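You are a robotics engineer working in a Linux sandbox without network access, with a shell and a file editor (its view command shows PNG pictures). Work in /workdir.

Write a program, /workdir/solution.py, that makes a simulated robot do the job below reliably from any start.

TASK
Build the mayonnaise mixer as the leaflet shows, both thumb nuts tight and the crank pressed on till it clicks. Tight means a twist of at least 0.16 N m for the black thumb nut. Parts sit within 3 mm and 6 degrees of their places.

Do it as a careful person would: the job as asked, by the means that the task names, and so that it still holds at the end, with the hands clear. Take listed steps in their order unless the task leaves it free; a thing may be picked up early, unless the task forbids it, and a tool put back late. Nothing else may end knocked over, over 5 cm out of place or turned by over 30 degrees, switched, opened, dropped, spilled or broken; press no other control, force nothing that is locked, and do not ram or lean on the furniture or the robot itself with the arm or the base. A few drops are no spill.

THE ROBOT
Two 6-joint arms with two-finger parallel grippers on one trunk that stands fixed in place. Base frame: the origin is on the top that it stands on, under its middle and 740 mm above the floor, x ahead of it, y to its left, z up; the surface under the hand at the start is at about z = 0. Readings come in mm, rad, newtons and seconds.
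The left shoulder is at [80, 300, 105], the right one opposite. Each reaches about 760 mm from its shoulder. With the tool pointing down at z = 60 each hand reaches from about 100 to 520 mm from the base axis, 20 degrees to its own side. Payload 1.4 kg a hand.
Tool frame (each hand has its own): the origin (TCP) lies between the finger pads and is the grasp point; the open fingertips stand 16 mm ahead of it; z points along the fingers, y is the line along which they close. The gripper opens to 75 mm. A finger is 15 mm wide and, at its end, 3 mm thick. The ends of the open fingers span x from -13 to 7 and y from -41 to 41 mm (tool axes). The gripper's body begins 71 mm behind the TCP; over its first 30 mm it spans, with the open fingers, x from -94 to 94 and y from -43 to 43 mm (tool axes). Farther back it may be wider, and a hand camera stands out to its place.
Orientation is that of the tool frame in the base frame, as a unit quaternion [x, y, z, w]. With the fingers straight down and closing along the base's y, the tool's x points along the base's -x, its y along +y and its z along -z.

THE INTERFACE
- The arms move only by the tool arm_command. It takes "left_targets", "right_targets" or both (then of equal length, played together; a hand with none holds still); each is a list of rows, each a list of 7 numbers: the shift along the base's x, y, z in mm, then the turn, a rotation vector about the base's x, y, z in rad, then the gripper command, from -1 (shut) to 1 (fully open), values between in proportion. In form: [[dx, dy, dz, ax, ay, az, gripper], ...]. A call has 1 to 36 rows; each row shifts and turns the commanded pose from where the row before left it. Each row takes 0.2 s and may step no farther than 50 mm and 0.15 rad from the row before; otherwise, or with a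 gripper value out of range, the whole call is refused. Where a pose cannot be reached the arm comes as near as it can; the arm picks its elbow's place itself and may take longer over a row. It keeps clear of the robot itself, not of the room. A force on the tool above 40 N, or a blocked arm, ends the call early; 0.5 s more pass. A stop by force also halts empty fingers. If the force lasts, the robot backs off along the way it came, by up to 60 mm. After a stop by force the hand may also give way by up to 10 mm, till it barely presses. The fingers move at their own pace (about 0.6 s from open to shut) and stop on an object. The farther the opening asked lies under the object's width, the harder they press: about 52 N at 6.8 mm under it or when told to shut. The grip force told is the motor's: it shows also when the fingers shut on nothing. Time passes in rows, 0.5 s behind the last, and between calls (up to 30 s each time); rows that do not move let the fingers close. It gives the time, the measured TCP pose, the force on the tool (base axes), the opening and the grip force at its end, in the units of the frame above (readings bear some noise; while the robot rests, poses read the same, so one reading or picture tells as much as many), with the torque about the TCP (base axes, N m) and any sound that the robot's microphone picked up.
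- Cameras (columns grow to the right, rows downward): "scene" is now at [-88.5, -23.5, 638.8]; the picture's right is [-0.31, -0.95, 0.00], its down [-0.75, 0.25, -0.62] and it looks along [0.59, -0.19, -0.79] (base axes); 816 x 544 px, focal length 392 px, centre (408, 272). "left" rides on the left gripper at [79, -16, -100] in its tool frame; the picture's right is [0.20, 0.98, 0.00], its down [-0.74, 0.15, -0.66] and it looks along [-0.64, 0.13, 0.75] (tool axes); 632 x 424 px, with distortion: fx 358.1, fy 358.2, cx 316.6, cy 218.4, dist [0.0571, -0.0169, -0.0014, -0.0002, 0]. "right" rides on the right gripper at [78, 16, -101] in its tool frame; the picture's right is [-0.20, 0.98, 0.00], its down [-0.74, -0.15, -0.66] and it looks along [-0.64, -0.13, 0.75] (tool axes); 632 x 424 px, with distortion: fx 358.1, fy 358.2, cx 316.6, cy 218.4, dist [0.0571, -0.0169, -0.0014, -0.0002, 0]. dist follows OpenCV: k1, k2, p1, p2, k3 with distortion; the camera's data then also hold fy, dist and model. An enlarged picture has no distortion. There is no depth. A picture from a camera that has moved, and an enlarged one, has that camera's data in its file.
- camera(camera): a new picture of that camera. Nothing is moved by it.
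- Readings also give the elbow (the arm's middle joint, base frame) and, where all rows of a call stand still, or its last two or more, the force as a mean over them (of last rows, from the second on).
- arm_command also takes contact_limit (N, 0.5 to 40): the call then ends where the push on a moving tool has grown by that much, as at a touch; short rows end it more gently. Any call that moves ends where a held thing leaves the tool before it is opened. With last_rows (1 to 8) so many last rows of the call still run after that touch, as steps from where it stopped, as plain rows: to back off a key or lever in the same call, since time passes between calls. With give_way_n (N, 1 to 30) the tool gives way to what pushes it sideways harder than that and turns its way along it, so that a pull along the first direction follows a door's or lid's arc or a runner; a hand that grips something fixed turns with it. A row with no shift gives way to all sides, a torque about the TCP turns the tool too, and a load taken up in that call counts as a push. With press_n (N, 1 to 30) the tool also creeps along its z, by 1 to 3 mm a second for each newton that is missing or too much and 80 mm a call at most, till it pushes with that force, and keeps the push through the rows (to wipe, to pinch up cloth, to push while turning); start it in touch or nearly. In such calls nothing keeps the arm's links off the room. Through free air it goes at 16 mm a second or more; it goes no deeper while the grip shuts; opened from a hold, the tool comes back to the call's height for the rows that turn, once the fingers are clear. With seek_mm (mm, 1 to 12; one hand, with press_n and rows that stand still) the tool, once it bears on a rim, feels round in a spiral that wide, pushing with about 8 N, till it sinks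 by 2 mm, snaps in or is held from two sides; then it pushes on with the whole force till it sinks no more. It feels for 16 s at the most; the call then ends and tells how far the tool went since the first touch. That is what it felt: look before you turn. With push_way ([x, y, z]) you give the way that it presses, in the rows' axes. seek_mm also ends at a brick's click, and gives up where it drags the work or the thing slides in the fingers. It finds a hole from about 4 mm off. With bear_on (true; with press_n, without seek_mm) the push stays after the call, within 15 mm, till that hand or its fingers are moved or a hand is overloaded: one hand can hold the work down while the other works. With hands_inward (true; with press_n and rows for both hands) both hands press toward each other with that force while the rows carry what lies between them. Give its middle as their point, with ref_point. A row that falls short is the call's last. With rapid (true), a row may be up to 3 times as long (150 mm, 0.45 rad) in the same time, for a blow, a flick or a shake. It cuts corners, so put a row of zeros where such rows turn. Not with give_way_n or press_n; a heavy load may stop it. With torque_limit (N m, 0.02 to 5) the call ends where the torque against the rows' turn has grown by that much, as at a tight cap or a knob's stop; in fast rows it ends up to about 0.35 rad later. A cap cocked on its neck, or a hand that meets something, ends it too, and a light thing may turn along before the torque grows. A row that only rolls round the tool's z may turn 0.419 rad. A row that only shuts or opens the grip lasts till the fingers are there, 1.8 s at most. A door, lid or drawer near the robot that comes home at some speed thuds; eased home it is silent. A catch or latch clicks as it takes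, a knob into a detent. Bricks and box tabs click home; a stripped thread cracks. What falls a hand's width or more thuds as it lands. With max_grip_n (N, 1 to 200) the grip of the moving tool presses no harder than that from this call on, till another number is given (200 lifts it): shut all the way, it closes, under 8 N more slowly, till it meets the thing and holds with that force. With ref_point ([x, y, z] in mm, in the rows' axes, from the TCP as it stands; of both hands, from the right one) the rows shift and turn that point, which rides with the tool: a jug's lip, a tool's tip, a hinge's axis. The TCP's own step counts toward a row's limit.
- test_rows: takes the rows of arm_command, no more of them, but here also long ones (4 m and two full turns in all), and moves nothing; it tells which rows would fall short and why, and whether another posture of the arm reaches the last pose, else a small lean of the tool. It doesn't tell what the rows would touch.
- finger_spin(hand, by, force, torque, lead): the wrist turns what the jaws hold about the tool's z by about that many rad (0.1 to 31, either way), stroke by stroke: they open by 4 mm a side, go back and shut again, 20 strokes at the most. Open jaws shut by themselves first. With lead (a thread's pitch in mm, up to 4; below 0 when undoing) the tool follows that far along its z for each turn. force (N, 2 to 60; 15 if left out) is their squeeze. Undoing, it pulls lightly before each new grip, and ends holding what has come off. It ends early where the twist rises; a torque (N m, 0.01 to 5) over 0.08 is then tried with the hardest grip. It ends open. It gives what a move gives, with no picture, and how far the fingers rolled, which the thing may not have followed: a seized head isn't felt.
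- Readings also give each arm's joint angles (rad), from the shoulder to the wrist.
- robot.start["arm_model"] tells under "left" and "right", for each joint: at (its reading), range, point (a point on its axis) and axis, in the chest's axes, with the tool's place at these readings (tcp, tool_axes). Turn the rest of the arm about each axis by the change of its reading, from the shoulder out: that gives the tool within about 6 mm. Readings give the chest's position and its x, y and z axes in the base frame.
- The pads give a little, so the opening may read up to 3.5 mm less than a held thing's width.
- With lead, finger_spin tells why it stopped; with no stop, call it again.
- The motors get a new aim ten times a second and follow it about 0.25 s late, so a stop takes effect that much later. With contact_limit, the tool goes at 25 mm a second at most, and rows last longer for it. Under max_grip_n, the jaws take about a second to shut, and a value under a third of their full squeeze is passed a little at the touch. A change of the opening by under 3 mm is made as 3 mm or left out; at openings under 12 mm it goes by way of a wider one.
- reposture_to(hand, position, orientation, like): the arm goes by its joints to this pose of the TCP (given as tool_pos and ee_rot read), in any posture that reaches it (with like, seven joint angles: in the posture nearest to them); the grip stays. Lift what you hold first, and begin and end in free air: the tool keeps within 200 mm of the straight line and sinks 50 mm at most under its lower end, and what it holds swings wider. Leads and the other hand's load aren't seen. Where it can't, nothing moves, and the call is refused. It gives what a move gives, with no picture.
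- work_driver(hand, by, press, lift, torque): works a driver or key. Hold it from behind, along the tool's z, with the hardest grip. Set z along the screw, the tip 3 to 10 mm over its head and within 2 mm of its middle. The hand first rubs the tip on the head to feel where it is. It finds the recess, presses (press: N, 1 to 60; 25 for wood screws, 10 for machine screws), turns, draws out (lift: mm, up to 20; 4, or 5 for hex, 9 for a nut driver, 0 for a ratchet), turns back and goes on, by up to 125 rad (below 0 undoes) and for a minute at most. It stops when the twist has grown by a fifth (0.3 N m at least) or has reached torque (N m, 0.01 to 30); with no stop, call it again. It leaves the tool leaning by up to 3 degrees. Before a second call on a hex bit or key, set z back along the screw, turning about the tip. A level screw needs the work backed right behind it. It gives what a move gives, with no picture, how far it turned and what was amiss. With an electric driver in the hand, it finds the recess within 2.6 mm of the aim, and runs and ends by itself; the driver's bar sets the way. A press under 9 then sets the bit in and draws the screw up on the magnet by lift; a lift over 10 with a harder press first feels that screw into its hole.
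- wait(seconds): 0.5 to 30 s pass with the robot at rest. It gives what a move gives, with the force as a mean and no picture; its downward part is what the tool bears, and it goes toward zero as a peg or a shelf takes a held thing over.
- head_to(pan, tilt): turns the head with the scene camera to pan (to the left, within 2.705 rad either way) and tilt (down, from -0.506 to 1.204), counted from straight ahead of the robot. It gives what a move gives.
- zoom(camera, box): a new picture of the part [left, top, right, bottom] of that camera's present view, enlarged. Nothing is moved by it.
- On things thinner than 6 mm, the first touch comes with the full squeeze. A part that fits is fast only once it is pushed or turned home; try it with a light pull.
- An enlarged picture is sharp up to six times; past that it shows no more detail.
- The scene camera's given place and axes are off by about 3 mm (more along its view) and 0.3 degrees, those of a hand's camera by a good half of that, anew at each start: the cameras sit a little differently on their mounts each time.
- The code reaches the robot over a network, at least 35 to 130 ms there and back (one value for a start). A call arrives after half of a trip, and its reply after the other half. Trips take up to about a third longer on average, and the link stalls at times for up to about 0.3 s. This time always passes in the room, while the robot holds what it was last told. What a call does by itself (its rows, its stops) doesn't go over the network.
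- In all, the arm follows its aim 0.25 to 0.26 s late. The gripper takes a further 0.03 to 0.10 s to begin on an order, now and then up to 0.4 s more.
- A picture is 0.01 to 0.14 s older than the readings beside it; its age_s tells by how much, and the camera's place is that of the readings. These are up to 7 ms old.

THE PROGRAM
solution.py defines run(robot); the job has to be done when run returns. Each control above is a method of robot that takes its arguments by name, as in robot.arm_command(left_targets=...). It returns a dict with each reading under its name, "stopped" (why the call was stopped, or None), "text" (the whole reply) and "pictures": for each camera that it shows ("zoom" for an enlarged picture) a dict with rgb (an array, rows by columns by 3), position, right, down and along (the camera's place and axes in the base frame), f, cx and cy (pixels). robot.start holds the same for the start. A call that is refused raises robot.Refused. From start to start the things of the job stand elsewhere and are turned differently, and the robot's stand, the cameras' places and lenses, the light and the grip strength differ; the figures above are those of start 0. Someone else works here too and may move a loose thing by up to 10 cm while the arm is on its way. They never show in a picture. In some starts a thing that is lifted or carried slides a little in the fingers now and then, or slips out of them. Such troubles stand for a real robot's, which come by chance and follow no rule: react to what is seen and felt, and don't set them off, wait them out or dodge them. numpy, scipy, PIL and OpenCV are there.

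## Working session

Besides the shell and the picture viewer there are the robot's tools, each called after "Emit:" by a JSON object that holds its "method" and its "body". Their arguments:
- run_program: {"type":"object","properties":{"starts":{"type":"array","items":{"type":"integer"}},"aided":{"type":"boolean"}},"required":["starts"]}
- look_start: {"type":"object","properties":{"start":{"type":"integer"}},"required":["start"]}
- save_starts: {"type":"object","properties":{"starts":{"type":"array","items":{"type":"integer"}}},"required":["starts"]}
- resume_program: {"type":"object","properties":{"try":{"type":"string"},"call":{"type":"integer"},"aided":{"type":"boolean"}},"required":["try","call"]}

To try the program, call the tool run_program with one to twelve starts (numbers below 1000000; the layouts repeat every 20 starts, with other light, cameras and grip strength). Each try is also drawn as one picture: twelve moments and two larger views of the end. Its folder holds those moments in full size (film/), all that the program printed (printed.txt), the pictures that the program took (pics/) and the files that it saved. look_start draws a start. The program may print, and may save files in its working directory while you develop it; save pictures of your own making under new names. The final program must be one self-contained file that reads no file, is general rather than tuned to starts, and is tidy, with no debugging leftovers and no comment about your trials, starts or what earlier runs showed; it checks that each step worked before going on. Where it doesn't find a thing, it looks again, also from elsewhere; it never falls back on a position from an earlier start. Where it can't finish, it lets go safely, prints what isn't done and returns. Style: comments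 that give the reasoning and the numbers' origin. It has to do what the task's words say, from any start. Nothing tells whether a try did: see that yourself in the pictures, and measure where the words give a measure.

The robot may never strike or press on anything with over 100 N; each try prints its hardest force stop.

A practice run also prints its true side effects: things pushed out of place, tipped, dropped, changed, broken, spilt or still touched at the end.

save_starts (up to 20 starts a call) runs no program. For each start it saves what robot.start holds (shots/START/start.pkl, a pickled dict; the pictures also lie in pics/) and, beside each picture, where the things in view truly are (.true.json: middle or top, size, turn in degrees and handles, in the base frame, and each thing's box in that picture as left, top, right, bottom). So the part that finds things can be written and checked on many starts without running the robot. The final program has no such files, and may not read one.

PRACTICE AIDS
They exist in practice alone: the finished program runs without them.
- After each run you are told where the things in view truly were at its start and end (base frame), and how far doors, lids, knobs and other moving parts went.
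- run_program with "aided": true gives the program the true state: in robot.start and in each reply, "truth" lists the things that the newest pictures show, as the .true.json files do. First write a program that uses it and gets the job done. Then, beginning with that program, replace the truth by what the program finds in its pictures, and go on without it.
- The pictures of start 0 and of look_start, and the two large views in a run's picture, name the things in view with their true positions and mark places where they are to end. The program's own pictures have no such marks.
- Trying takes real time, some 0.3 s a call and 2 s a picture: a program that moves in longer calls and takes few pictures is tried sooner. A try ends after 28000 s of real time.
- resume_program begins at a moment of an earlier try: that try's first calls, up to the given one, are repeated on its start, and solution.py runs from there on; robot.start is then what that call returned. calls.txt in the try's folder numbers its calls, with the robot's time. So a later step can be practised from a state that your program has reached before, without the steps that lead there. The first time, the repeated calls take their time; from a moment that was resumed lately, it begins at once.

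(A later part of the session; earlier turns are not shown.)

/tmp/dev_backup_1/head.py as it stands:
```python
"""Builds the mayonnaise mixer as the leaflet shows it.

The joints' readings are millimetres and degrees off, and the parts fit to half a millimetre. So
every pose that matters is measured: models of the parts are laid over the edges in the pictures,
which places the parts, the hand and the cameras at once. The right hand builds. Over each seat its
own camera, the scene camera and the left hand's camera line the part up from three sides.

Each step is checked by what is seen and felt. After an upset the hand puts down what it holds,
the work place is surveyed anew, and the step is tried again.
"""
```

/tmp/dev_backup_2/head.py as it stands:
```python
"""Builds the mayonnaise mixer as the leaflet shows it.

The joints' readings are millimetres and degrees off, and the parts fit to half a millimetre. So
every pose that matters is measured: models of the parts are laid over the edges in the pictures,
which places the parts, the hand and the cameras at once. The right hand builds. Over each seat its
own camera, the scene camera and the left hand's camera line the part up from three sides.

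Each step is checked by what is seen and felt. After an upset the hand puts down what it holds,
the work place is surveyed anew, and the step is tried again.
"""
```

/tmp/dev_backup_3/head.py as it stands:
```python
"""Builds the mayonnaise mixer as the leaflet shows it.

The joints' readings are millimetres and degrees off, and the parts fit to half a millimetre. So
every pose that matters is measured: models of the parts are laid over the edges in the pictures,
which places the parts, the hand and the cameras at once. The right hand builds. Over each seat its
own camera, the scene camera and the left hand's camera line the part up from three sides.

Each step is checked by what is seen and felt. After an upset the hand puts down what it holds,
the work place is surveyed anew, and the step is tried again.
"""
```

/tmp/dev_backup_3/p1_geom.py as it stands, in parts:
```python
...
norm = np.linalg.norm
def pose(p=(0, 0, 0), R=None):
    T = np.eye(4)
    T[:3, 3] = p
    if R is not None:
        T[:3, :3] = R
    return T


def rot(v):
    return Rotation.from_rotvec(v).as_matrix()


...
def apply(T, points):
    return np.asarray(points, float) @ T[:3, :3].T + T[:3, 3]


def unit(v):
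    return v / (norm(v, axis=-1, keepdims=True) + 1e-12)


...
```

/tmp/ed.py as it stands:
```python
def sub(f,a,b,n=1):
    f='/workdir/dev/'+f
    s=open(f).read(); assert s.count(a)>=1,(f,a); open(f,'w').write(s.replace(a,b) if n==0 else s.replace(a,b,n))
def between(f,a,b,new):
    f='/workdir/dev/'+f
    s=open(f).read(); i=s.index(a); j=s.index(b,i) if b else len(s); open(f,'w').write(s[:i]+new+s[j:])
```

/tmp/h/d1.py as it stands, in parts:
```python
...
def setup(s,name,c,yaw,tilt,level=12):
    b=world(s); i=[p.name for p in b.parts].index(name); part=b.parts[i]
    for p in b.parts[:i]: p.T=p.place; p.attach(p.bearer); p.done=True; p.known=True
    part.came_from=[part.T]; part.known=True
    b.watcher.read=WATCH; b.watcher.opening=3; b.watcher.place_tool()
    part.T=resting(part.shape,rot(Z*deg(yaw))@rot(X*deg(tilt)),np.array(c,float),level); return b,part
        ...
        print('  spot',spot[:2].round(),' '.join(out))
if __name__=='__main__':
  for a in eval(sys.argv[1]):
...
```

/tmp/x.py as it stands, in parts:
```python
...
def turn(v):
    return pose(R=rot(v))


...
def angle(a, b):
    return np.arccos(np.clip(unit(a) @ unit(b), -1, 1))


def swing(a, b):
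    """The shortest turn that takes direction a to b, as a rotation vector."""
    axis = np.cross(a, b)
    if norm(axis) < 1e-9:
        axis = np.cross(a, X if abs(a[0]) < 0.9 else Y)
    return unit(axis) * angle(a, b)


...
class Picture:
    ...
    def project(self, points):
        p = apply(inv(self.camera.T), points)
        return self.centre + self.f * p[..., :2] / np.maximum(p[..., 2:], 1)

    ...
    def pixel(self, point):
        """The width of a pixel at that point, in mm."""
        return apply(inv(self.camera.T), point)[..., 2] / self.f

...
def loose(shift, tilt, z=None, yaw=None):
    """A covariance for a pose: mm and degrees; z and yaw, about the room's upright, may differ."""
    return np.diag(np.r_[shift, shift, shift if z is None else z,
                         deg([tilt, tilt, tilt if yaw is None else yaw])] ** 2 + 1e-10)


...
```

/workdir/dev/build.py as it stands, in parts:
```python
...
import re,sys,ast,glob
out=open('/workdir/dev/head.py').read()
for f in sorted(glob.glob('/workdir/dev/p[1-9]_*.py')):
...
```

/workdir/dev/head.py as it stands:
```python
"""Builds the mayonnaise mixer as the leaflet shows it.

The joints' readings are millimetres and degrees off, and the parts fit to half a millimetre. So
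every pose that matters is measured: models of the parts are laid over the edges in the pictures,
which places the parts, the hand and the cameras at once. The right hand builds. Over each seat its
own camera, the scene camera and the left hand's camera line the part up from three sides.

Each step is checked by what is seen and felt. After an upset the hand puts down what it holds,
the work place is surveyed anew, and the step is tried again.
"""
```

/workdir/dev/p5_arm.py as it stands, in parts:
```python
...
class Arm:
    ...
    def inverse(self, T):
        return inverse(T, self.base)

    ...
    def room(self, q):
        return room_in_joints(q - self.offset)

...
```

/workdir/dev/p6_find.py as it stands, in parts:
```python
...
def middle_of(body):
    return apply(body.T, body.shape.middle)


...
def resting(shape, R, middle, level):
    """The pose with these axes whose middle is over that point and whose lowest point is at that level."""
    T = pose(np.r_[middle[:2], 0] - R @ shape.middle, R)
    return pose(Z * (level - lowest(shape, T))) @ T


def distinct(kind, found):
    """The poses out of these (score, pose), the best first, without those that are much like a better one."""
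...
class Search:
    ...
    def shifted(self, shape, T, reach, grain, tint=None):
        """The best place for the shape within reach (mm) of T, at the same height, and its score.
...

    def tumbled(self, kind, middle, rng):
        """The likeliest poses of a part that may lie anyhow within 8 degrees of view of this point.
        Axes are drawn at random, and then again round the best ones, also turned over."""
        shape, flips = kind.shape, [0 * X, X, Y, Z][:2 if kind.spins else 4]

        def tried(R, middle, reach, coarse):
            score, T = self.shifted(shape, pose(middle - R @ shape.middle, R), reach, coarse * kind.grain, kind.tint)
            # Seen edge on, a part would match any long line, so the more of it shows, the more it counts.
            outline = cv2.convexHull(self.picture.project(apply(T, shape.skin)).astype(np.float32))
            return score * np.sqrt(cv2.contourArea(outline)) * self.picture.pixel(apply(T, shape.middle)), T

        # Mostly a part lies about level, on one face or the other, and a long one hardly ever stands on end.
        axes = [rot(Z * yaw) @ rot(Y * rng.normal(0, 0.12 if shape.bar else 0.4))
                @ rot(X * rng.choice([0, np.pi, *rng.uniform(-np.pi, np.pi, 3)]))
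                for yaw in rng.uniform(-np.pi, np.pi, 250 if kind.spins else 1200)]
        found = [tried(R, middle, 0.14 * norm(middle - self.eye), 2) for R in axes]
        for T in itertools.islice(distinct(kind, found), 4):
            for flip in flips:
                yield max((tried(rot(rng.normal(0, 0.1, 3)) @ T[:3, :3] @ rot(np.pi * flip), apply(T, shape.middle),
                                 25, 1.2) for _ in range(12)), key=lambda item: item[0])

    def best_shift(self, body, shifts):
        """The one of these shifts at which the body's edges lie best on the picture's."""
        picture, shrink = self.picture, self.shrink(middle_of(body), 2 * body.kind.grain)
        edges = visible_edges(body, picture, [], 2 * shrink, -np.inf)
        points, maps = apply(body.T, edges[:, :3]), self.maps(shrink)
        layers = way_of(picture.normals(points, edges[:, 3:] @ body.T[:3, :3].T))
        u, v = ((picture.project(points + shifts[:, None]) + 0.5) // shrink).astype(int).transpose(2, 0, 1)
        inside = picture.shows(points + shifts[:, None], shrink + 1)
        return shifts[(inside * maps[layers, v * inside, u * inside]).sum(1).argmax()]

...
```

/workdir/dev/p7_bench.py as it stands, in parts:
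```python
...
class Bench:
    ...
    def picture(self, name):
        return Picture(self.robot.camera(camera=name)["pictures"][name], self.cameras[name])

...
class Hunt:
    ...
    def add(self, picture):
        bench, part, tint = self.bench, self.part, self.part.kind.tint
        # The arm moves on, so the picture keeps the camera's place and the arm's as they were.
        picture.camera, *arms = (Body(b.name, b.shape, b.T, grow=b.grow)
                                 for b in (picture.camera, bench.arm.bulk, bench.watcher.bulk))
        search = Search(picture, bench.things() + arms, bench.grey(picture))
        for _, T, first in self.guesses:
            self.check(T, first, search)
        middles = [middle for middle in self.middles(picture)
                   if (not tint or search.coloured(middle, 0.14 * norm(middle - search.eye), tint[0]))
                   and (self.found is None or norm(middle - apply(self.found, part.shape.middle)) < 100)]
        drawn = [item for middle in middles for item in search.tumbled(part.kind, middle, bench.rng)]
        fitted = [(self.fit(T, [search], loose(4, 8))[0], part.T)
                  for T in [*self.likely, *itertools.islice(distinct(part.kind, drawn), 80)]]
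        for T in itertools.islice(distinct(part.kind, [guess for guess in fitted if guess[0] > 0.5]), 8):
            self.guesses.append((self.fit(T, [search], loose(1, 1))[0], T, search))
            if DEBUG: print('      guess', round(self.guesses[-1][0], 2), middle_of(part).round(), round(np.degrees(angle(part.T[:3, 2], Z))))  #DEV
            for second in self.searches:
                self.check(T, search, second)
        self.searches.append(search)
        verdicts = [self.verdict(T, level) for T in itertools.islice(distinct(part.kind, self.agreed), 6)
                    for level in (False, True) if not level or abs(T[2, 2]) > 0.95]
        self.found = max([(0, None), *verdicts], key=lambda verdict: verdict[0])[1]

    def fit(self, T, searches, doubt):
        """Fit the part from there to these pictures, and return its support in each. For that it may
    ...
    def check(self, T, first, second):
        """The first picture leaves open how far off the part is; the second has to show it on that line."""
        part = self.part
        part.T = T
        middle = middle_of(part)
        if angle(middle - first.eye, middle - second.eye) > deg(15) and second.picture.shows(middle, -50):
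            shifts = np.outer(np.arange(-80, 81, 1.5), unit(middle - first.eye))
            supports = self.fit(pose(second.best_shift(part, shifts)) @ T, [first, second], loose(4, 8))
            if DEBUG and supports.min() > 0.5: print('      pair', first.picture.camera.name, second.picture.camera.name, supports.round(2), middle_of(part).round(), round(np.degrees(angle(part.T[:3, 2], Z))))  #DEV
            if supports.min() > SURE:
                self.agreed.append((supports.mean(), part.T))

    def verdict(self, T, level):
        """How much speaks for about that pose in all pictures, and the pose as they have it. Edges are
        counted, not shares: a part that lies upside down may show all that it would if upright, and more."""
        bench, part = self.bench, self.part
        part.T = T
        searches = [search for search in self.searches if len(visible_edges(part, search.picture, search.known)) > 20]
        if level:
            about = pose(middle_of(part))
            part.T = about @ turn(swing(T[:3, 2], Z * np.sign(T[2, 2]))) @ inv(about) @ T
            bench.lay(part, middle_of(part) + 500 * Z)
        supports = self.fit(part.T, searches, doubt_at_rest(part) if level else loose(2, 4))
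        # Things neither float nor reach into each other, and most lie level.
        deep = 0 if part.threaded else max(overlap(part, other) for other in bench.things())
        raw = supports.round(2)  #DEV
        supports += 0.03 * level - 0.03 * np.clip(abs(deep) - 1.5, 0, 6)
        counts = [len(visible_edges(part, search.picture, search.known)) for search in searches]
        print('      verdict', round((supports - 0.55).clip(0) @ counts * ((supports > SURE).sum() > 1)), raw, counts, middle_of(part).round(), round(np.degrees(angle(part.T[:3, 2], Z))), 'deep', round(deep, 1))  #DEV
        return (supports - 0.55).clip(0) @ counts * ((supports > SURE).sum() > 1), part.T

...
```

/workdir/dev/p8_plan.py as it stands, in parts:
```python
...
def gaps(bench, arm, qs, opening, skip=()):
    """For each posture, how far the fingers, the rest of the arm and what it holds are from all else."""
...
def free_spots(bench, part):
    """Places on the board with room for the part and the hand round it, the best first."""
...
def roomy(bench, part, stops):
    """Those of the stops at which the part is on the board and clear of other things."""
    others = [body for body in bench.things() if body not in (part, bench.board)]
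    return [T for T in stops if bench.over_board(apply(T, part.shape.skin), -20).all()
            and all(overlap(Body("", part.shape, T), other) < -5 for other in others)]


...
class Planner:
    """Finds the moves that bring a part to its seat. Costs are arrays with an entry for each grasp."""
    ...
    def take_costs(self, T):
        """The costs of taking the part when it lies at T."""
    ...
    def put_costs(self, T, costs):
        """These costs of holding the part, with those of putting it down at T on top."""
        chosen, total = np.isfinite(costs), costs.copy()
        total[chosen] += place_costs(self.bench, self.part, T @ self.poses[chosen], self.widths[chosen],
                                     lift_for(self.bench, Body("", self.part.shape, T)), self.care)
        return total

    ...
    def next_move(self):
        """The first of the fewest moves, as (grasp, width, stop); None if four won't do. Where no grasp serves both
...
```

```bash
cd /tmp; cat > /tmp/e4.py <<'E'
from ed import *
between('p6_find.py','''    def tumbled(self, kind, middle, rng):''','''    def best_shift(''','''    def tumbled(self, kind, middle, rng):
        """Scores and poses of a part that may lie anyhow within 8 degrees of view of this point.
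        Axes are drawn at random; the best are bettered in random steps of 6 mm, and also turned over."""
        shape = kind.shape
        levers = np.array([norm(np.cross(shape.skin - shape.middle, axis), axis=1).max() for axis in (X, Y, Z)])

        def tried(R, middle, reach=25, coarse=1.3):
            score, T = self.shifted(shape, pose(middle - R @ shape.middle, R), reach, coarse * kind.grain, kind.tint)
            # Seen edge on, a part would match any long line, so the more of it shows, the more it counts.
            outline = cv2.convexHull(self.picture.project(apply(T, shape.skin)).astype(np.float32))
            return score * np.sqrt(cv2.contourArea(outline)) * self.picture.pixel(apply(T, shape.middle)), T

        # Mostly a part lies about level, on one face or the other, and a long one hardly ever stands on end.
        axes = [rot(Z * yaw) @ rot(Y * rng.normal(0, 0.1 if shape.bar else 0.4))
                @ rot(X * rng.choice([0, np.pi, *rng.uniform(-np.pi, np.pi, 3)]))
                for yaw in rng.uniform(-np.pi, np.pi, 250 if kind.spins else 1000)]
        found = [tried(R, middle, 0.14 * norm(middle - self.eye), 2) for R in axes]
        for T in itertools.islice(distinct(kind, found), 5 if kind.spins else 10):
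            score = 0
            for step in rng.normal(0, 6 / levers, (25, 3)):
                score, T = max((score, T), tried(T[:3, :3] @ rot(step), apply(T, shape.middle)), key=first_of)
            for flip in (0 * X, X, Y, Z)[:2 if kind.spins else 4]:
                yield tried(T[:3, :3] @ rot(np.pi * flip), apply(T, shape.middle))

''')
sub('p7_bench.py','''        fitted = [(self.fit(T, [search], loose(4, 8))[0], part.T)
                  for T in [*self.likely, *itertools.islice(distinct(part.kind, drawn), 80)]]
        for T in itertools.islice(distinct(part.kind, [guess for guess in fitted if guess[0] > 0.5]), 8):
            self.guesses.append((self.fit(T, [search], loose(1, 1))[0], T, search))
''','''        fitted = []
        for T in [*self.likely, *itertools.islice(distinct(part.kind, drawn), 80)]:
            depth = np.r_[40 * unit(apply(T, part.shape.middle) - search.eye), 0, 0, 0]
            fitted.append((self.fit(T, [search], loose(8, 12) + np.outer(depth, depth))[0], part.T))
        for T in itertools.islice(distinct(part.kind, [guess for guess in fitted if guess[0] > 0.5]), 8):
            self.guesses.append((self.fit(T, [search], loose(1, 1))[0], T, search))
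''')
sub('p7_bench.py','[first, second], loose(4, 8))','[first, second], loose(8, 12))')
E
python e4.py; cd /workdir; grep -n "key=lambda" dev/p*.py; sed -n 1,30p dev/p1_geom.py
```

```text
dev/p2_vision.py:241:        for _, T in sorted(found, key=lambda item: -item[0]):
dev/p6_find.py:49:    for _, T in sorted(found, key=lambda item: -item[0]):
dev/p7_bench.py:80:        score, poses, self.views = max(results, key=lambda result: result[0])
dev/p7_bench.py:183:        return max(found, key=lambda item: item[0])[1]
dev/p7_bench.py:195:            body.T = max(found, key=lambda item: item[0])[1]
dev/p7_bench.py:232:        for fallen, kind in itertools.product((0, 1), sorted(KINDS.values(), key=lambda kind: -kind.shape.radius)):
dev/p7_bench.py:245:            for _, T in sorted(found, key=lambda item: -item[0]):
dev/p7_bench.py:336:        self.found = max([(0, None), *verdicts], key=lambda verdict: verdict[0])[1]
dev/p7_bench.py:388:        guesses = [T for score, T, _ in sorted(self.guesses, key=lambda guess: -guess[0]) if score > SURE]
dev/p8_plan.py:282:            best = min(best, (costs[i] + self.at_seat[i], i), key=lambda plan: plan[0])
dev/p8_plan.py:319:                cost, move = min(plans, key=lambda plan: plan[0])
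dev/p9_job.py:138:        spots = sorted(zip(norm(spots - last, axis=1) - 200 * covered, spots), key=lambda item: item[0])
dev/p9_job.py:257:        tilt = min(part.kind.play, key=lambda tilt: abs(rotvec(inv(seat) @ part.T)[0] - deg(tilt)))
import functools
import itertools
import re

import cv2
import numpy as np
from scipy.linalg import eigvalsh
from scipy.sparse.csgraph import dijkstra
from scipy.spatial.distance import cdist
from scipy.spatial.transform import Rotation


# ------------------------------------------------------------------ poses
# A pose is a 4 x 4 matrix; lengths are mm, angles rad.

X, Y, Z = np.eye(3)
deg = np.radians
norm = np.linalg.norm


def pose(p=(0, 0, 0), R=None):
    T = np.eye(4)
    T[:3, 3] = p
    if R is not None:
        T[:3, :3] = R
    return T


def rot(v):
    return Rotation.from_rotvec(v).as_matrix()
```

```bash
cd /tmp; cat > /tmp/e5.py <<'E'
from ed import *
import re
sub('p1_geom.py','import itertools\n','import itertools\nimport operator\n')
sub('p1_geom.py','norm = np.linalg.norm\n','norm = np.linalg.norm\nby_score = operator.itemgetter(0)       # for lists of (score or cost, what it is for)\n')
for f in ('p2_vision.py','p6_find.py','p7_bench.py','p8_plan.py','p9_job.py'):
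    s=open('/workdir/dev/'+f).read()
    s=re.sub(r'key=lambda (\w+): \1\[0\]','key=by_score',s); s=re.sub(r'key=lambda (\w+): -\1\[0\]','key=by_score, reverse=True',s); s=s.replace('key=first_of','key=by_score')
    open('/workdir/dev/'+f,'w').write(s)
E
python e5.py; cd /workdir; python dev/build.py /tmp/x.py | head -3; cat /tmp/h/d1.py | head -30; cat /tmp/h/show.sh; cat dev/p3_kin.py | sed -n 1,112p
```

```text
unused: []
undefined: set()
2511 lines; over 120: []
import sys; sys.path.insert(0,'/tmp')
from tplan import *
import os; os.chdir('/workdir')
from p9_job import WATCH
def setup(s,name,c,yaw,tilt,level=12):
    b=world(s); i=[p.name for p in b.parts].index(name); part=b.parts[i]
    for p in b.parts[:i]: p.T=p.place; p.attach(p.bearer); p.done=True; p.known=True
    part.came_from=[part.T]; part.known=True
    b.watcher.read=WATCH; b.watcher.opening=3; b.watcher.place_tool()
    part.T=resting(part.shape,rot(Z*deg(yaw))@rot(X*deg(tilt)),np.array(c,float),level); return b,part
def picks(b,part,care=0.3):
    poses,widths,costs=grasps(part.kind,True); arm=b.arm
    ways=way_in(part.T@poses,lift_for(b,part)); ch=np.flatnonzero(ways[:,0,2,2]<.05); n0=len(ch)
    ch=ch[arm.room(arm.inverse(ways[ch])).min(1)>joint_room(care)]; n1=len(ch)
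    ch=ch[np.isfinite(strain(b,ways[ch,:4],widths[ch]+10,care=care))]
    lean=np.degrees(np.arccos(-poses[ch,2,2])); print('  picks',len(poses),n0,n1,len(ch),'least lean in part',np.sort(lean)[:3].round(),'tool tilts to',np.degrees(np.arccos(-ways[ch,0,2,2])).max(initial=0).round())
    return ch
def stopsinfo(b,part,ch,care=.3):
    poses,widths,costs=grasps(part.kind,True); start=part.T; last=(*part.goals(),part.kind.guides[0]+ABOVE,False)
    ch=ch[np.argsort(-np.abs(0)+poses[ch,2,2])][:150:3]
    for spot in free_spots(b,part):
        out=[]
        for tilt in part.kind.down:
            st=roomy(b,part,[resting(part.shape,rot(Z*yaw)@rot(X*deg(tilt)),spot,12) for yaw in ROUND[::2]]); s=''
            for T in st:
                reach=any(np.isfinite(place_costs(b,part,T[None],poses[i],widths[i],LIFT,care))[0] for i in ch)
                part.T=settled(part,T); ok=choose_grasp(b,part,care,*last) is not None; part.T=start
                s+='.rbX'[reach+2*ok]
            out.append(f'{tilt}:{s}')
        print('  spot',spot[:2].round(),' '.join(out))
cat "$@" | sed -E "s/^[0-9]+ \[[^]]*\] //; s/sim [0-9]+ calls [0-9]+ pics [0-9]+ //; s/\(\[[^]]*\]\)//g; s/![a-z ]+: (the [a-z ]+ can't be taken as it lies)/!no plan/g; s/the [a-z ]+ can't be built in//" | cut -c1-200
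from p2_vision import *  #DEV


# ------------------------------------------------------------------ an arm's geometry
# Lengths from robot.start["arm_model"], turned back to the posture with all links square.

SHOULDERS = {"left": np.array([60.0, 300.0, 105.0]), "right": np.array([60.0, -300.0, 105.0])}
SHOULDER_OUT, UPPER_ARM, FOREARM, FOREARM_UP, WRIST = 20.0, 264.0, 245.0, 60.0, 74.0
TCP_IN_WRIST = np.array([44.0, 0.0, 166.3])     # tool axes: the fingers stand off the roll axis
# The elbow's end is set short of the stretched arm, whose joints would swing far for a small shift.
LOWEST = np.array([-2.583, -1.536, 0.5, -1.536, 0.035, -2.059])
HIGHEST = np.array([3.019, 2.059, 3.054, 1.536, 3.107, 2.059])
TOOL_IN_ROLL = np.c_[-Z, Y, X]


def about(axis, angles):
    """The turn about that axis, for one angle or an array of them."""
    K, a = np.cross(np.eye(3), axis), np.asarray(angles)[..., None, None]
    return np.eye(3) + np.sin(a) * K + (1 - np.cos(a)) * (K @ K)


def links(q, base):
    """Frames of the upper arm, the forearm, the wrist and the tool, for one or many postures."""
    q = np.asarray(q, float)
    q1, q2, q3, q4, q5, q6 = np.moveaxis(q, -1, 0)
    waist = about(Z, q1)
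    upper, fore, wrist = (waist @ about(Y, a) for a in (q2, q2 + q3 - np.pi / 2, q2 + q3 + q4 - np.pi / 2))
    tool = wrist @ about(Z, np.pi / 2 - q5) @ about(X, q6) @ TOOL_IN_ROLL
    shoulder = base + waist @ (SHOULDER_OUT * X)
    elbow = shoulder + upper @ (UPPER_ARM * Z)
    centre = elbow + fore @ [FOREARM, 0, FOREARM_UP] + wrist @ (WRIST * X)
    T = np.zeros((4,) + q.shape[:-1] + (4, 4))
    T[..., :3, :3] = upper, fore, wrist, tool
    T[..., :3, 3] = shoulder, elbow, centre, centre + tool @ TCP_IN_WRIST
    T[..., 3, 3] = 1
    return T


def inverse(T, base):
    """The posture (elbow up) for one or many tool poses; NaN where the arm is too short."""
    R = T[..., :3, :3]
    centre = T[..., :3, 3] - R @ TCP_IN_WRIST - base
    q1 = np.arctan2(centre[..., 1], centre[..., 0])
    M = about(Z, -q1) @ R @ TOOL_IN_ROLL.T
    pitch = np.arctan2(-M[..., 2, 0], M[..., 0, 0])
    q5 = np.pi / 2 - np.arcsin(M[..., 1, 0].clip(-1, 1))
    q6 = np.arctan2(-M[..., 1, 2], M[..., 1, 1])
    out = np.hypot(centre[..., 0], centre[..., 1]) - SHOULDER_OUT - WRIST * np.cos(pitch)
    up = centre[..., 2] + WRIST * np.sin(pitch)
    fore, span = np.hypot(FOREARM, FOREARM_UP), np.hypot(out, up)
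    cos = (span ** 2 - UPPER_ARM ** 2 - fore ** 2) / (2 * UPPER_ARM * fore)
    bend = np.arccos(np.where(abs(cos) < 1, cos, np.nan))
    q2 = np.arctan2(out, up) - np.arctan2(fore * np.sin(bend), UPPER_ARM + fore * np.cos(bend))
    q3 = bend + np.arctan2(FOREARM_UP, FOREARM)
    return np.stack([q1, q2, q3, pitch - q2 - q3 + np.pi / 2, q5, q6], -1)


def jacobian(q):
    """The tool's step (mm, rad) for each joint's rad."""
    T, *others = links(q + 1e-5 * np.eye(7, 6, -1), np.zeros(3))[3]
    return np.array([step_to(T, other) for other in others]).T / 1e-5


def room_in_joints(q):
    """How far the tightest joint is from its end; below naught where there is no such posture."""
    return np.nan_to_num(np.minimum(q - LOWEST, HIGHEST - q).min(-1), nan=-1)


# ------------------------------------------------------------------ an arm's bulk
# Measured in the scene camera's pictures of the arm; tool axes unless told otherwise.

TIP = 16.0                                      # the fingertips stand this far ahead of the TCP
# Along a finger, from its tip back: z, the x of its slanted edge, and its thickness.
FINGER = np.array([(TIP, -6, 2.8), (-12, -30, 7), (-38, -53, 18), (-56, -95, 26), (-80, -95, 26)])
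FINGER_EDGE = 6.3                               # the x of its straight edge, which faces the camera


def finger_balls():
    """Balls that fill the finger on the +y side, with its pad at y = 0."""
    balls = []
    for z in (14.6, 11.5, 8, 4, -1, -7, -14, -23, -34, -48, -66):
        back, thick = (np.interp(-z, -FINGER[:, 0], FINGER[:, k]) for k in (1, 2))
        r = thick / 2
        balls += [(x, r, z, r) for x in np.linspace(back + r, FINGER_EDGE - r, 4 if z > 10 else 5)]
    return np.array(balls)


def finger_outline(side):
    """The outline of a finger as its hand's camera sees it."""
    points = [(6.6, 25.8, -56.4), (6.8, 7.1, -11.5), (6.1, 2.8, 15.8), (6.1, 0, 15.8), (-5.9, 0, 15.8),
              (-30, 0.75, -12.3), (-53, 2.4, -38.3)]
    shape = Shape(slack=0.05).path(*np.array(points) * [1, side, 1])
    shape.skin = np.array(points)
    return shape


FINGER_BALLS = finger_balls()
# All but the fingers are given 4 mm more than they measure, since nothing aims them.
BALLS_ON_LINKS = (
    np.array([(0, 0, z, 48) for z in (90, 150, 210, 264)], float),
    np.array([(30, 0, 55, 55)] + [(x, 0, 60, 42) for x in (85, 135, 185)], float),
    np.array([(-74, 0, 0, 48), (-35, 0, 25, 42), (0, 0, 38, 42), (0, 0, 0, 38)], float),
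    np.array([(x, y, -80, 21) for x in (-82, -56, -30, -5) for y in (-28, 0, 28)]
             + [(-44, 0, -108, 36), (-44, 0, -138, 36), (-84, 0, -108, 24)], float))


def hand_balls(opening, camera):
    """The gripper's balls at that opening, with the camera on its stalk."""
    finger = FINGER_BALLS + [0, opening / 2, 0, 0]
    housing = camera[:3, 3] - 19 * camera[:3, 2]
    stalk = np.c_[np.linspace((0, 0, -120), housing, 7)[:-1], np.full(6, 11)]
    return np.r_[finger, finger * [1, -1, 1, 1], BALLS_ON_LINKS[3], stalk, [[*housing, 25]]]
```

```bash
cd /tmp; python - <<'E'
from ed import *
sub('p7_bench.py','''            about = pose(middle_of(part))
            part.T = about @ turn(swing(T[:3, 2], Z * np.sign(T[2, 2]))) @ inv(about) @ T
''','''            pivot = pose(middle_of(part))
            part.T = pivot @ turn(swing(T[:3, 2], Z * np.sign(T[2, 2]))) @ inv(pivot) @ T
''')
E
cat > /tmp/h/d2.py <<'E'
from d1 import *
from p9_job import *
def survey(b,part,care=0.1,nsp=3):
    P=Planner(b,part,care); held=P.take_costs(part.T); ok=np.isfinite(held)
    tools=part.T@P.poses
    print('  take',ok.sum(),'widths',np.unique(P.widths[ok]),'max lean',np.degrees(np.arccos(-tools[ok,2,2])).max(initial=0).round(),'min tilt in part',np.degrees(np.arccos(-P.poses[ok,2,2])).min(initial=999).round())
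    tilts=sorted(set(part.kind.down)|{180,150,-150,120,-120,-90,90,60,-60}) if not part.kind.spins else sorted(set(part.kind.down)|{180,150,130,110})
    for spot in free_spots(b,part)[:nsp]:
        out=[]
        for tilt in tilts:
            st=roomy(b,part,[resting(part.shape,rot(Z*yaw)@rot(X*deg(tilt)),spot,12) for yaw in ROUND[::2]])
            out.append(f'{tilt}:'+str(sum(np.isfinite(P.put_costs(T,held)).any() for T in st))+f'/{len(st)}')
        print('  spot',spot[:2].round(),' '.join(out),flush=True)
if __name__=='__main__':
  for a in sys.argv[1:]:
    args=eval(a); print(args); b,part=setup(*args); survey(b,part); t=time.time()
    m=Planner(b,part,0).next_move(); print('  plan',None if m is None else (m[1],m[2] if m[2] is None else (m[2][:3,3].round(),round(np.degrees(angle(m[2][:3,2],Z))))),round(time.time()-t))
E
cd /tmp/h; export OMP_NUM_THREADS=1; python d2.py "12,'bridge',(535,-235),-106,169,8" "12,'bridge',(461,-110),-80,180" > /tmp/m_a.txt 2>&1 & python d2.py "15,'right thumb nut',(342,-516),0,180" "15,'left thumb nut',(425,-251),0,180" "3,'left small gear',(200,-255),0,180,0" > /tmp/m_b.txt 2>&1; wait; cat /tmp/m_a.txt /tmp/m_b.txt
```

```text
(12, 'bridge', (535, -235), -106, 169, 8)
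  take 7 widths [52] max lean 46.0 min tilt in part 135.0
  spot [445. -15.] -150:2/9 -130:0/9 -120:0/9 -90:0/10 -60:0/10 -30:0/9 0:0/9 30:0/9 60:0/9 90:0/10 120:1/10 150:2/9 180:3/9
  spot [465. -95.] -150:0/3 -130:0/3 -120:0/3 -90:0/5 -60:0/4 -30:0/3 0:0/3 30:0/4 60:0/7 90:0/10 120:0/7 150:0/4 180:1/4
  spot [505.  45.] -150:0/0 -130:0/0 -120:0/0 -90:0/0 -60:0/0 -30:0/0 0:0/0 30:0/0 60:0/0 90:0/0 120:0/0 150:0/0 180:0/0
  plan None 1
(12, 'bridge', (461, -110), -80, 180)
  take 94 widths [20 52] max lean 53.0 min tilt in part 128.0
  spot [445. -15.] -150:5/9 -130:0/9 -120:0/9 -90:0/10 -60:0/10 -30:0/9 0:0/9 30:0/9 60:0/9 90:0/10 120:2/10 150:6/9 180:9/9
  spot [465. -95.] -150:1/3 -130:0/3 -120:0/3 -90:0/5 -60:0/4 -30:0/3 0:0/3 30:0/4 60:0/7 90:0/10 120:0/7 150:2/4 180:4/4
  spot [505.  45.] -150:0/0 -130:0/0 -120:0/0 -90:0/0 -60:0/0 -30:0/0 0:0/0 30:0/0 60:0/0 90:0/0 120:0/0 150:0/0 180:0/0
  plan None 1
/tmp/h/d2.py:6: RuntimeWarning: invalid value encountered in arccos
  print('  take',ok.sum(),'widths',np.unique(P.widths[ok]),'max lean',np.degrees(np.arccos(-tools[ok,2,2])).max(initial=0).round(),'min tilt in part',np.degrees(np.arccos(-P.poses[ok,2,2])).min(initial=999).round())
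(15, 'right thumb nut', (342, -516), 0, 180)
  take 227 widths [26.6] max lean nan min tilt in part nan
  spot [ 285. -555.] 0:0/12 20:0/12 90:0/12 110:8/12 130:9/12 150:12/12 180:12/12
  spot [425. -55.] 0:0/12 20:0/12 90:0/12 110:5/12 130:9/12 150:12/12 180:12/12
  spot [ 285. -475.] 0:0/12 20:0/12 90:0/12 110:5/12 130:9/12 150:12/12 180:12/12
  plan (np.float64(26.6), (array([ 278., -551.,   25.]), 90)) 2
(15, 'left thumb nut', (425, -251), 0, 180)
  take 126 widths [26.6] max lean nan min tilt in part nan
  spot [425. -55.] 0:0/12 20:0/12 90:0/12 110:6/12 130:8/12 150:12/12 180:12/12
  spot [485. -95.] 0:0/12 20:0/12 90:0/12 110:8/12 130:8/12 150:12/12 180:12/12
  spot [425.  25.] 0:0/12 20:0/12 90:0/12 110:6/12 130:7/12 150:12/12 180:12/12
  plan (np.float64(26.6), (array([429., -62.,  25.]), 90)) 1
(3, 'left small gear', (200, -255), 0, 180, 0)
  take 63 widths [40] max lean nan min tilt in part nan
  spot [425. -35.] 0:0/12 30:0/12 55:0/12 88:0/12 110:6/12 130:7/12 150:12/12 180:12/12
  spot [425.  45.] 0:0/12 30:0/12 55:0/12 88:1/12 110:6/12 130:7/12 150:8/12 180:12/12
  spot [485.   5.] 0:0/12 30:0/12 55:0/12 88:2/12 110:5/12 130:6/12 150:6/12 180:11/12
  plan (np.int64(40), (array([485.,  -2.,  31.]), 88)) 2
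```

```bash
cd /tmp/h; export OMP_NUM_THREADS=1; cat > d3.py <<'E'
from d2 import *
b,part=setup(12,'bridge',(461,-110),-80,180); care=.1
P=Planner(b,part,care); held=P.take_costs(part.T); ok=np.flatnonzero(np.isfinite(held))
print(part.T.round(2))
for w in (20,52):
    i=ok[P.widths[ok]==w]; print(w,len(i)); print(np.unique(np.c_[P.poses[i,:3,2],abs(P.poses[i,:3,1])].round(2),axis=0)[:40])
# why do the boss holds fail?
i=np.flatnonzero((P.widths==20)&~P.builds&(abs(P.poses[:,0,1])>.99)); tools=part.T@P.poses[i]; i=i[tools[:,2,2]<-.5]; tools=part.T@P.poses[i]
qs=b.arm.inverse(tools); g=np.array(gaps(b,b.arm,np.nan_to_num(qs),30))
for k in range(len(i)): print(P.poses[i[k],:3,2].round(2),P.poses[i[k],:3,3].round(),round(P.poses[i[k],0,1]),b.arm.room(qs[k]).round(2),g[:2,k].round(1),held[i[k]].round(1))
E
python d3.py | cut -c1-120 | head -130
```

```text
[[   0.17   -0.98   -0.    450.17]
 [  -0.98   -0.17   -0.   -111.91]
 [   0.      0.     -1.     40.  ]
 [   0.      0.      0.      1.  ]]
20 2
[[-0.03 -0.13  0.99  0.97  0.26  0.  ]]
52 92
[[-0.79  0.    0.61  0.    1.    0.  ]
 [-0.71  0.    0.71  0.    1.    0.  ]
 [-0.61  0.    0.79  0.    1.    0.  ]
 [-0.5   0.    0.87  0.    1.    0.  ]
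 [-0.38  0.    0.92  0.    1.    0.  ]
 [-0.26  0.    0.97  0.    1.    0.  ]
 [-0.13 -0.    0.99  0.    1.    0.  ]
 [ 0.    0.    1.    0.    1.    0.  ]
 [ 0.13  0.    0.99  0.    1.    0.  ]
 [ 0.26 -0.    0.97  0.    1.    0.  ]
 [ 0.38  0.    0.92  0.    1.    0.  ]]
[0. 0. 1.] [-20. -38.   2.] 1 -0.76 [-4.3 -4.2] inf
[0. 0. 1.] [-20. -38.  -2.] 1 -0.76 [-4.3 -2.6] inf
[ 0.   -0.13  0.99] [-20. -37.   2.] 1 -0.74 [ -6.1 -10.2] inf
[ 0.   -0.13  0.99] [-20. -36.  -2.] 1 -0.74 [ -5.6 -11.5] inf
[ 0.   -0.26  0.97] [-20. -35.   2.] 1 -0.73 [ -5.9 -10.5] inf
[ 0.   -0.26  0.97] [-20. -34.  -1.] 1 -0.73 [ -4.9 -10.6] inf
[ 0.   -0.38  0.92] [-20. -34.   3.] 1 -0.73 [-12.1 -22.9] inf
[ 0.   -0.38  0.92] [-20. -32.  -1.] 1 -0.73 [-13.6 -21.9] inf
[ 0.   -0.5   0.87] [-20. -32.   3.] 1 -0.73 [-16.2 -26. ] inf
[ 0.   -0.5   0.87] [-20. -30.   0.] 1 -0.73 [-18.2 -24.6] inf
[ 0.   -0.61  0.79] [-20. -31.   4.] 1 -0.75 [-18.6 -26.3] inf
[ 0.   -0.61  0.79] [-20. -29.   1.] 1 -0.74 [-19.8 -24.7] inf
[ 0.   -0.71  0.71] [-20. -30.   5.] 1 -0.77 [-16.5 -29.2] inf
[ 0.   -0.71  0.71] [-20. -27.   2.] 1 -0.76 [-19.  -29.8] inf
[ 0.   -0.79  0.61] [-20. -29.   6.] 1 -0.8 [-16.2 -27.6] inf
[ 0.   -0.79  0.61] [-20. -26.   4.] 1 -0.8 [-13.7 -24.4] inf
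[ 0.   -0.87  0.5 ] [-20. -28.   7.] 1 -0.84 [-18.5 -22.5] inf
[ 0.   -0.87  0.5 ] [-20. -25.   5.] 1 -0.84 [-16.5 -25. ] inf
[-0.    0.87  0.5 ] [-20. -48.   7.] 1 -1.0 [87. 45.] inf
[-0.    0.87  0.5 ] [-20. -51.   5.] 1 -1.0 [87. 45.] inf
[-0.    0.79  0.61] [-20. -47.   6.] 1 -1.0 [87. 45.] inf
[-0.    0.79  0.61] [-20. -50.   4.] 1 -1.0 [87. 45.] inf
[-0.    0.71  0.71] [-20. -46.   5.] 1 -1.0 [87. 45.] inf
[-0.    0.71  0.71] [-20. -49.   2.] 1 -1.0 [87. 45.] inf
[-0.    0.61  0.79] [-20. -45.   4.] 1 -1.0 [87. 45.] inf
[-0.    0.61  0.79] [-20. -47.   1.] 1 -1.0 [87. 45.] inf
[-0.    0.5   0.87] [-20. -44.   3.] 1 -1.0 [87. 45.] inf
[-0.    0.5   0.87] [-20. -46.   0.] 1 -1.0 [87. 45.] inf
[-0.    0.38  0.92] [-20. -42.   3.] 1 -1.0 [87. 45.] inf
[-0.    0.38  0.92] [-20. -44.  -1.] 1 -1.0 [87. 45.] inf
[-0.    0.26  0.97] [-20. -41.   2.] 1 -0.8 [-2.  -2.6] inf
[-0.    0.26  0.97] [-20. -42.  -1.] 1 -0.8 [-0.5 -1.6] inf
[-0.    0.13  0.99] [-20. -39.   2.] 1 -0.78 [-3.3  8.2] inf
[-0.    0.13  0.99] [-20. -40.  -2.] 1 -0.78 [-2.6 10.7] inf
[0. 0. 1.] [-20. -38.   2.] -1 -1.0 [87. 45.] inf
[0. 0. 1.] [-20. -38.  -2.] -1 -1.0 [87. 45.] inf
[0.   0.13 0.99] [-20. -39.   2.] -1 -1.0 [87. 45.] inf
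[0.   0.13 0.99] [-20. -40.  -2.] -1 -1.0 [87. 45.] inf
[0.   0.26 0.97] [-20. -41.   2.] -1 -1.0 [87. 45.] inf
[0.   0.26 0.97] [-20. -42.  -1.] -1 -1.0 [87. 45.] inf
[0.   0.38 0.92] [-20. -42.   3.] -1 -1.0 [87. 45.] inf
[0.   0.38 0.92] [-20. -44.  -1.] -1 -1.0 [87. 45.] inf
[0.   0.5  0.87] [-20. -44.   3.] -1 -1.0 [87. 45.] inf
[0.   0.5  0.87] [-20. -46.   0.] -1 -1.0 [87. 45.] inf
[0.   0.61 0.79] [-20. -45.   4.] -1 -1.0 [87. 45.] inf
[0.   0.61 0.79] [-20. -47.   1.] -1 -1.0 [87. 45.] inf
[0.   0.71 0.71] [-20. -46.   5.] -1 -1.0 [87. 45.] inf
[0.   0.71 0.71] [-20. -49.   2.] -1 -1.0 [87. 45.] inf
[0.   0.79 0.61] [-20. -47.   6.] -1 -1.0 [87. 45.] inf
[0.   0.79 0.61] [-20. -50.   4.] -1 -1.0 [87. 45.] inf
[0.   0.87 0.5 ] [-20. -48.   7.] -1 -1.0 [87. 45.] inf
[0.   0.87 0.5 ] [-20. -51.   5.] -1 -1.0 [87. 45.] inf
[-0.   -0.87  0.5 ] [-20. -28.   7.] -1 0.83 [ -6.5 -35.8] inf
[-0.   -0.87  0.5 ] [-20. -25.   5.] -1 0.82 [ -6.4 -34.8] inf
[-0.   -0.79  0.61] [-20. -29.   6.] -1 0.97 [ -6.6 -12.6] inf
[-0.   -0.79  0.61] [-20. -26.   4.] -1 0.96 [ -5.3 -11.4] inf
[-0.   -0.71  0.71] [-20. -30.   5.] -1 1.12 [-5.6 -6.6] inf
[-0.   -0.71  0.71] [-20. -27.   2.] -1 1.11 [-4.6 -4. ] inf
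[-0.   -0.61  0.79] [-20. -31.   4.] -1 1.2 [ -3.8 -12.5] inf
[-0.   -0.61  0.79] [-20. -29.   1.] -1 1.19 [ -3.3 -11.7] inf
[-0.   -0.5   0.87] [-20. -32.   3.] -1 0.98 [ -2.1 -10.4] inf
[-0.   -0.5   0.87] [-20. -30.   0.] -1 0.97 [-1.8 -7.7] inf
[-0.   -0.38  0.92] [-20. -34.   3.] -1 0.75 [  0.1 -22.8] inf
[-0.   -0.38  0.92] [-20. -32.  -1.] -1 0.74 [ -0.1 -24.2] inf
[-0.   -0.26  0.97] [-20. -35.   2.] -1 0.52 [  2.4 -24.3] inf
[-0.   -0.26  0.97] [-20. -34.  -1.] -1 0.51 [  1.9 -20.4] inf
[-0.   -0.13  0.99] [-20. -37.   2.] -1 0.24 [  4.2 -12.7] inf
[-0.   -0.13  0.99] [-20. -36.  -2.] -1 0.23 [  4.1 -12.3] inf
```

```bash
cd /workdir; ls; ls dev; wc -l dev/p*.py dev/head.py; ls runs | tail -30
```

```text
dev
pics
runs
shots
solution.py
start0
states
__pycache__
brief.sh
build.py
dbg.py
devlog.py
ex.py
ex2.py
head.py
kin0.py
models_dev.py
p1_geom.py
p2_vision.py
p3_kin.py
p4_parts.py
p5_arm.py
p6_find.py
p7_bench.py
p8_plan.py
p9_job.py
run_dev.py
run_drop.py
sheet.py
vc.py
vl.py
   270 dev/p1_geom.py
   244 dev/p2_vision.py
   112 dev/p3_kin.py
   249 dev/p4_parts.py
   218 dev/p5_arm.py
   189 dev/p6_find.py
   394 dev/p7_bench.py
   363 dev/p8_plan.py
   519 dev/p9_job.py
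    10 dev/head.py
  2568 total
031_start158
031_start159
032_start200
032_start201
032_start202
032_start203
032_start204
032_start205
032_start206
032_start207
032_start208
032_start209
032_start210
032_start211
033_start312
033_start313
033_start314
033_start315
033_start316
033_start317
033_start318
033_start319
033_start320
033_start321
033_start322
033_start323
034_start312
034_start313
034_start314
034_start315
```

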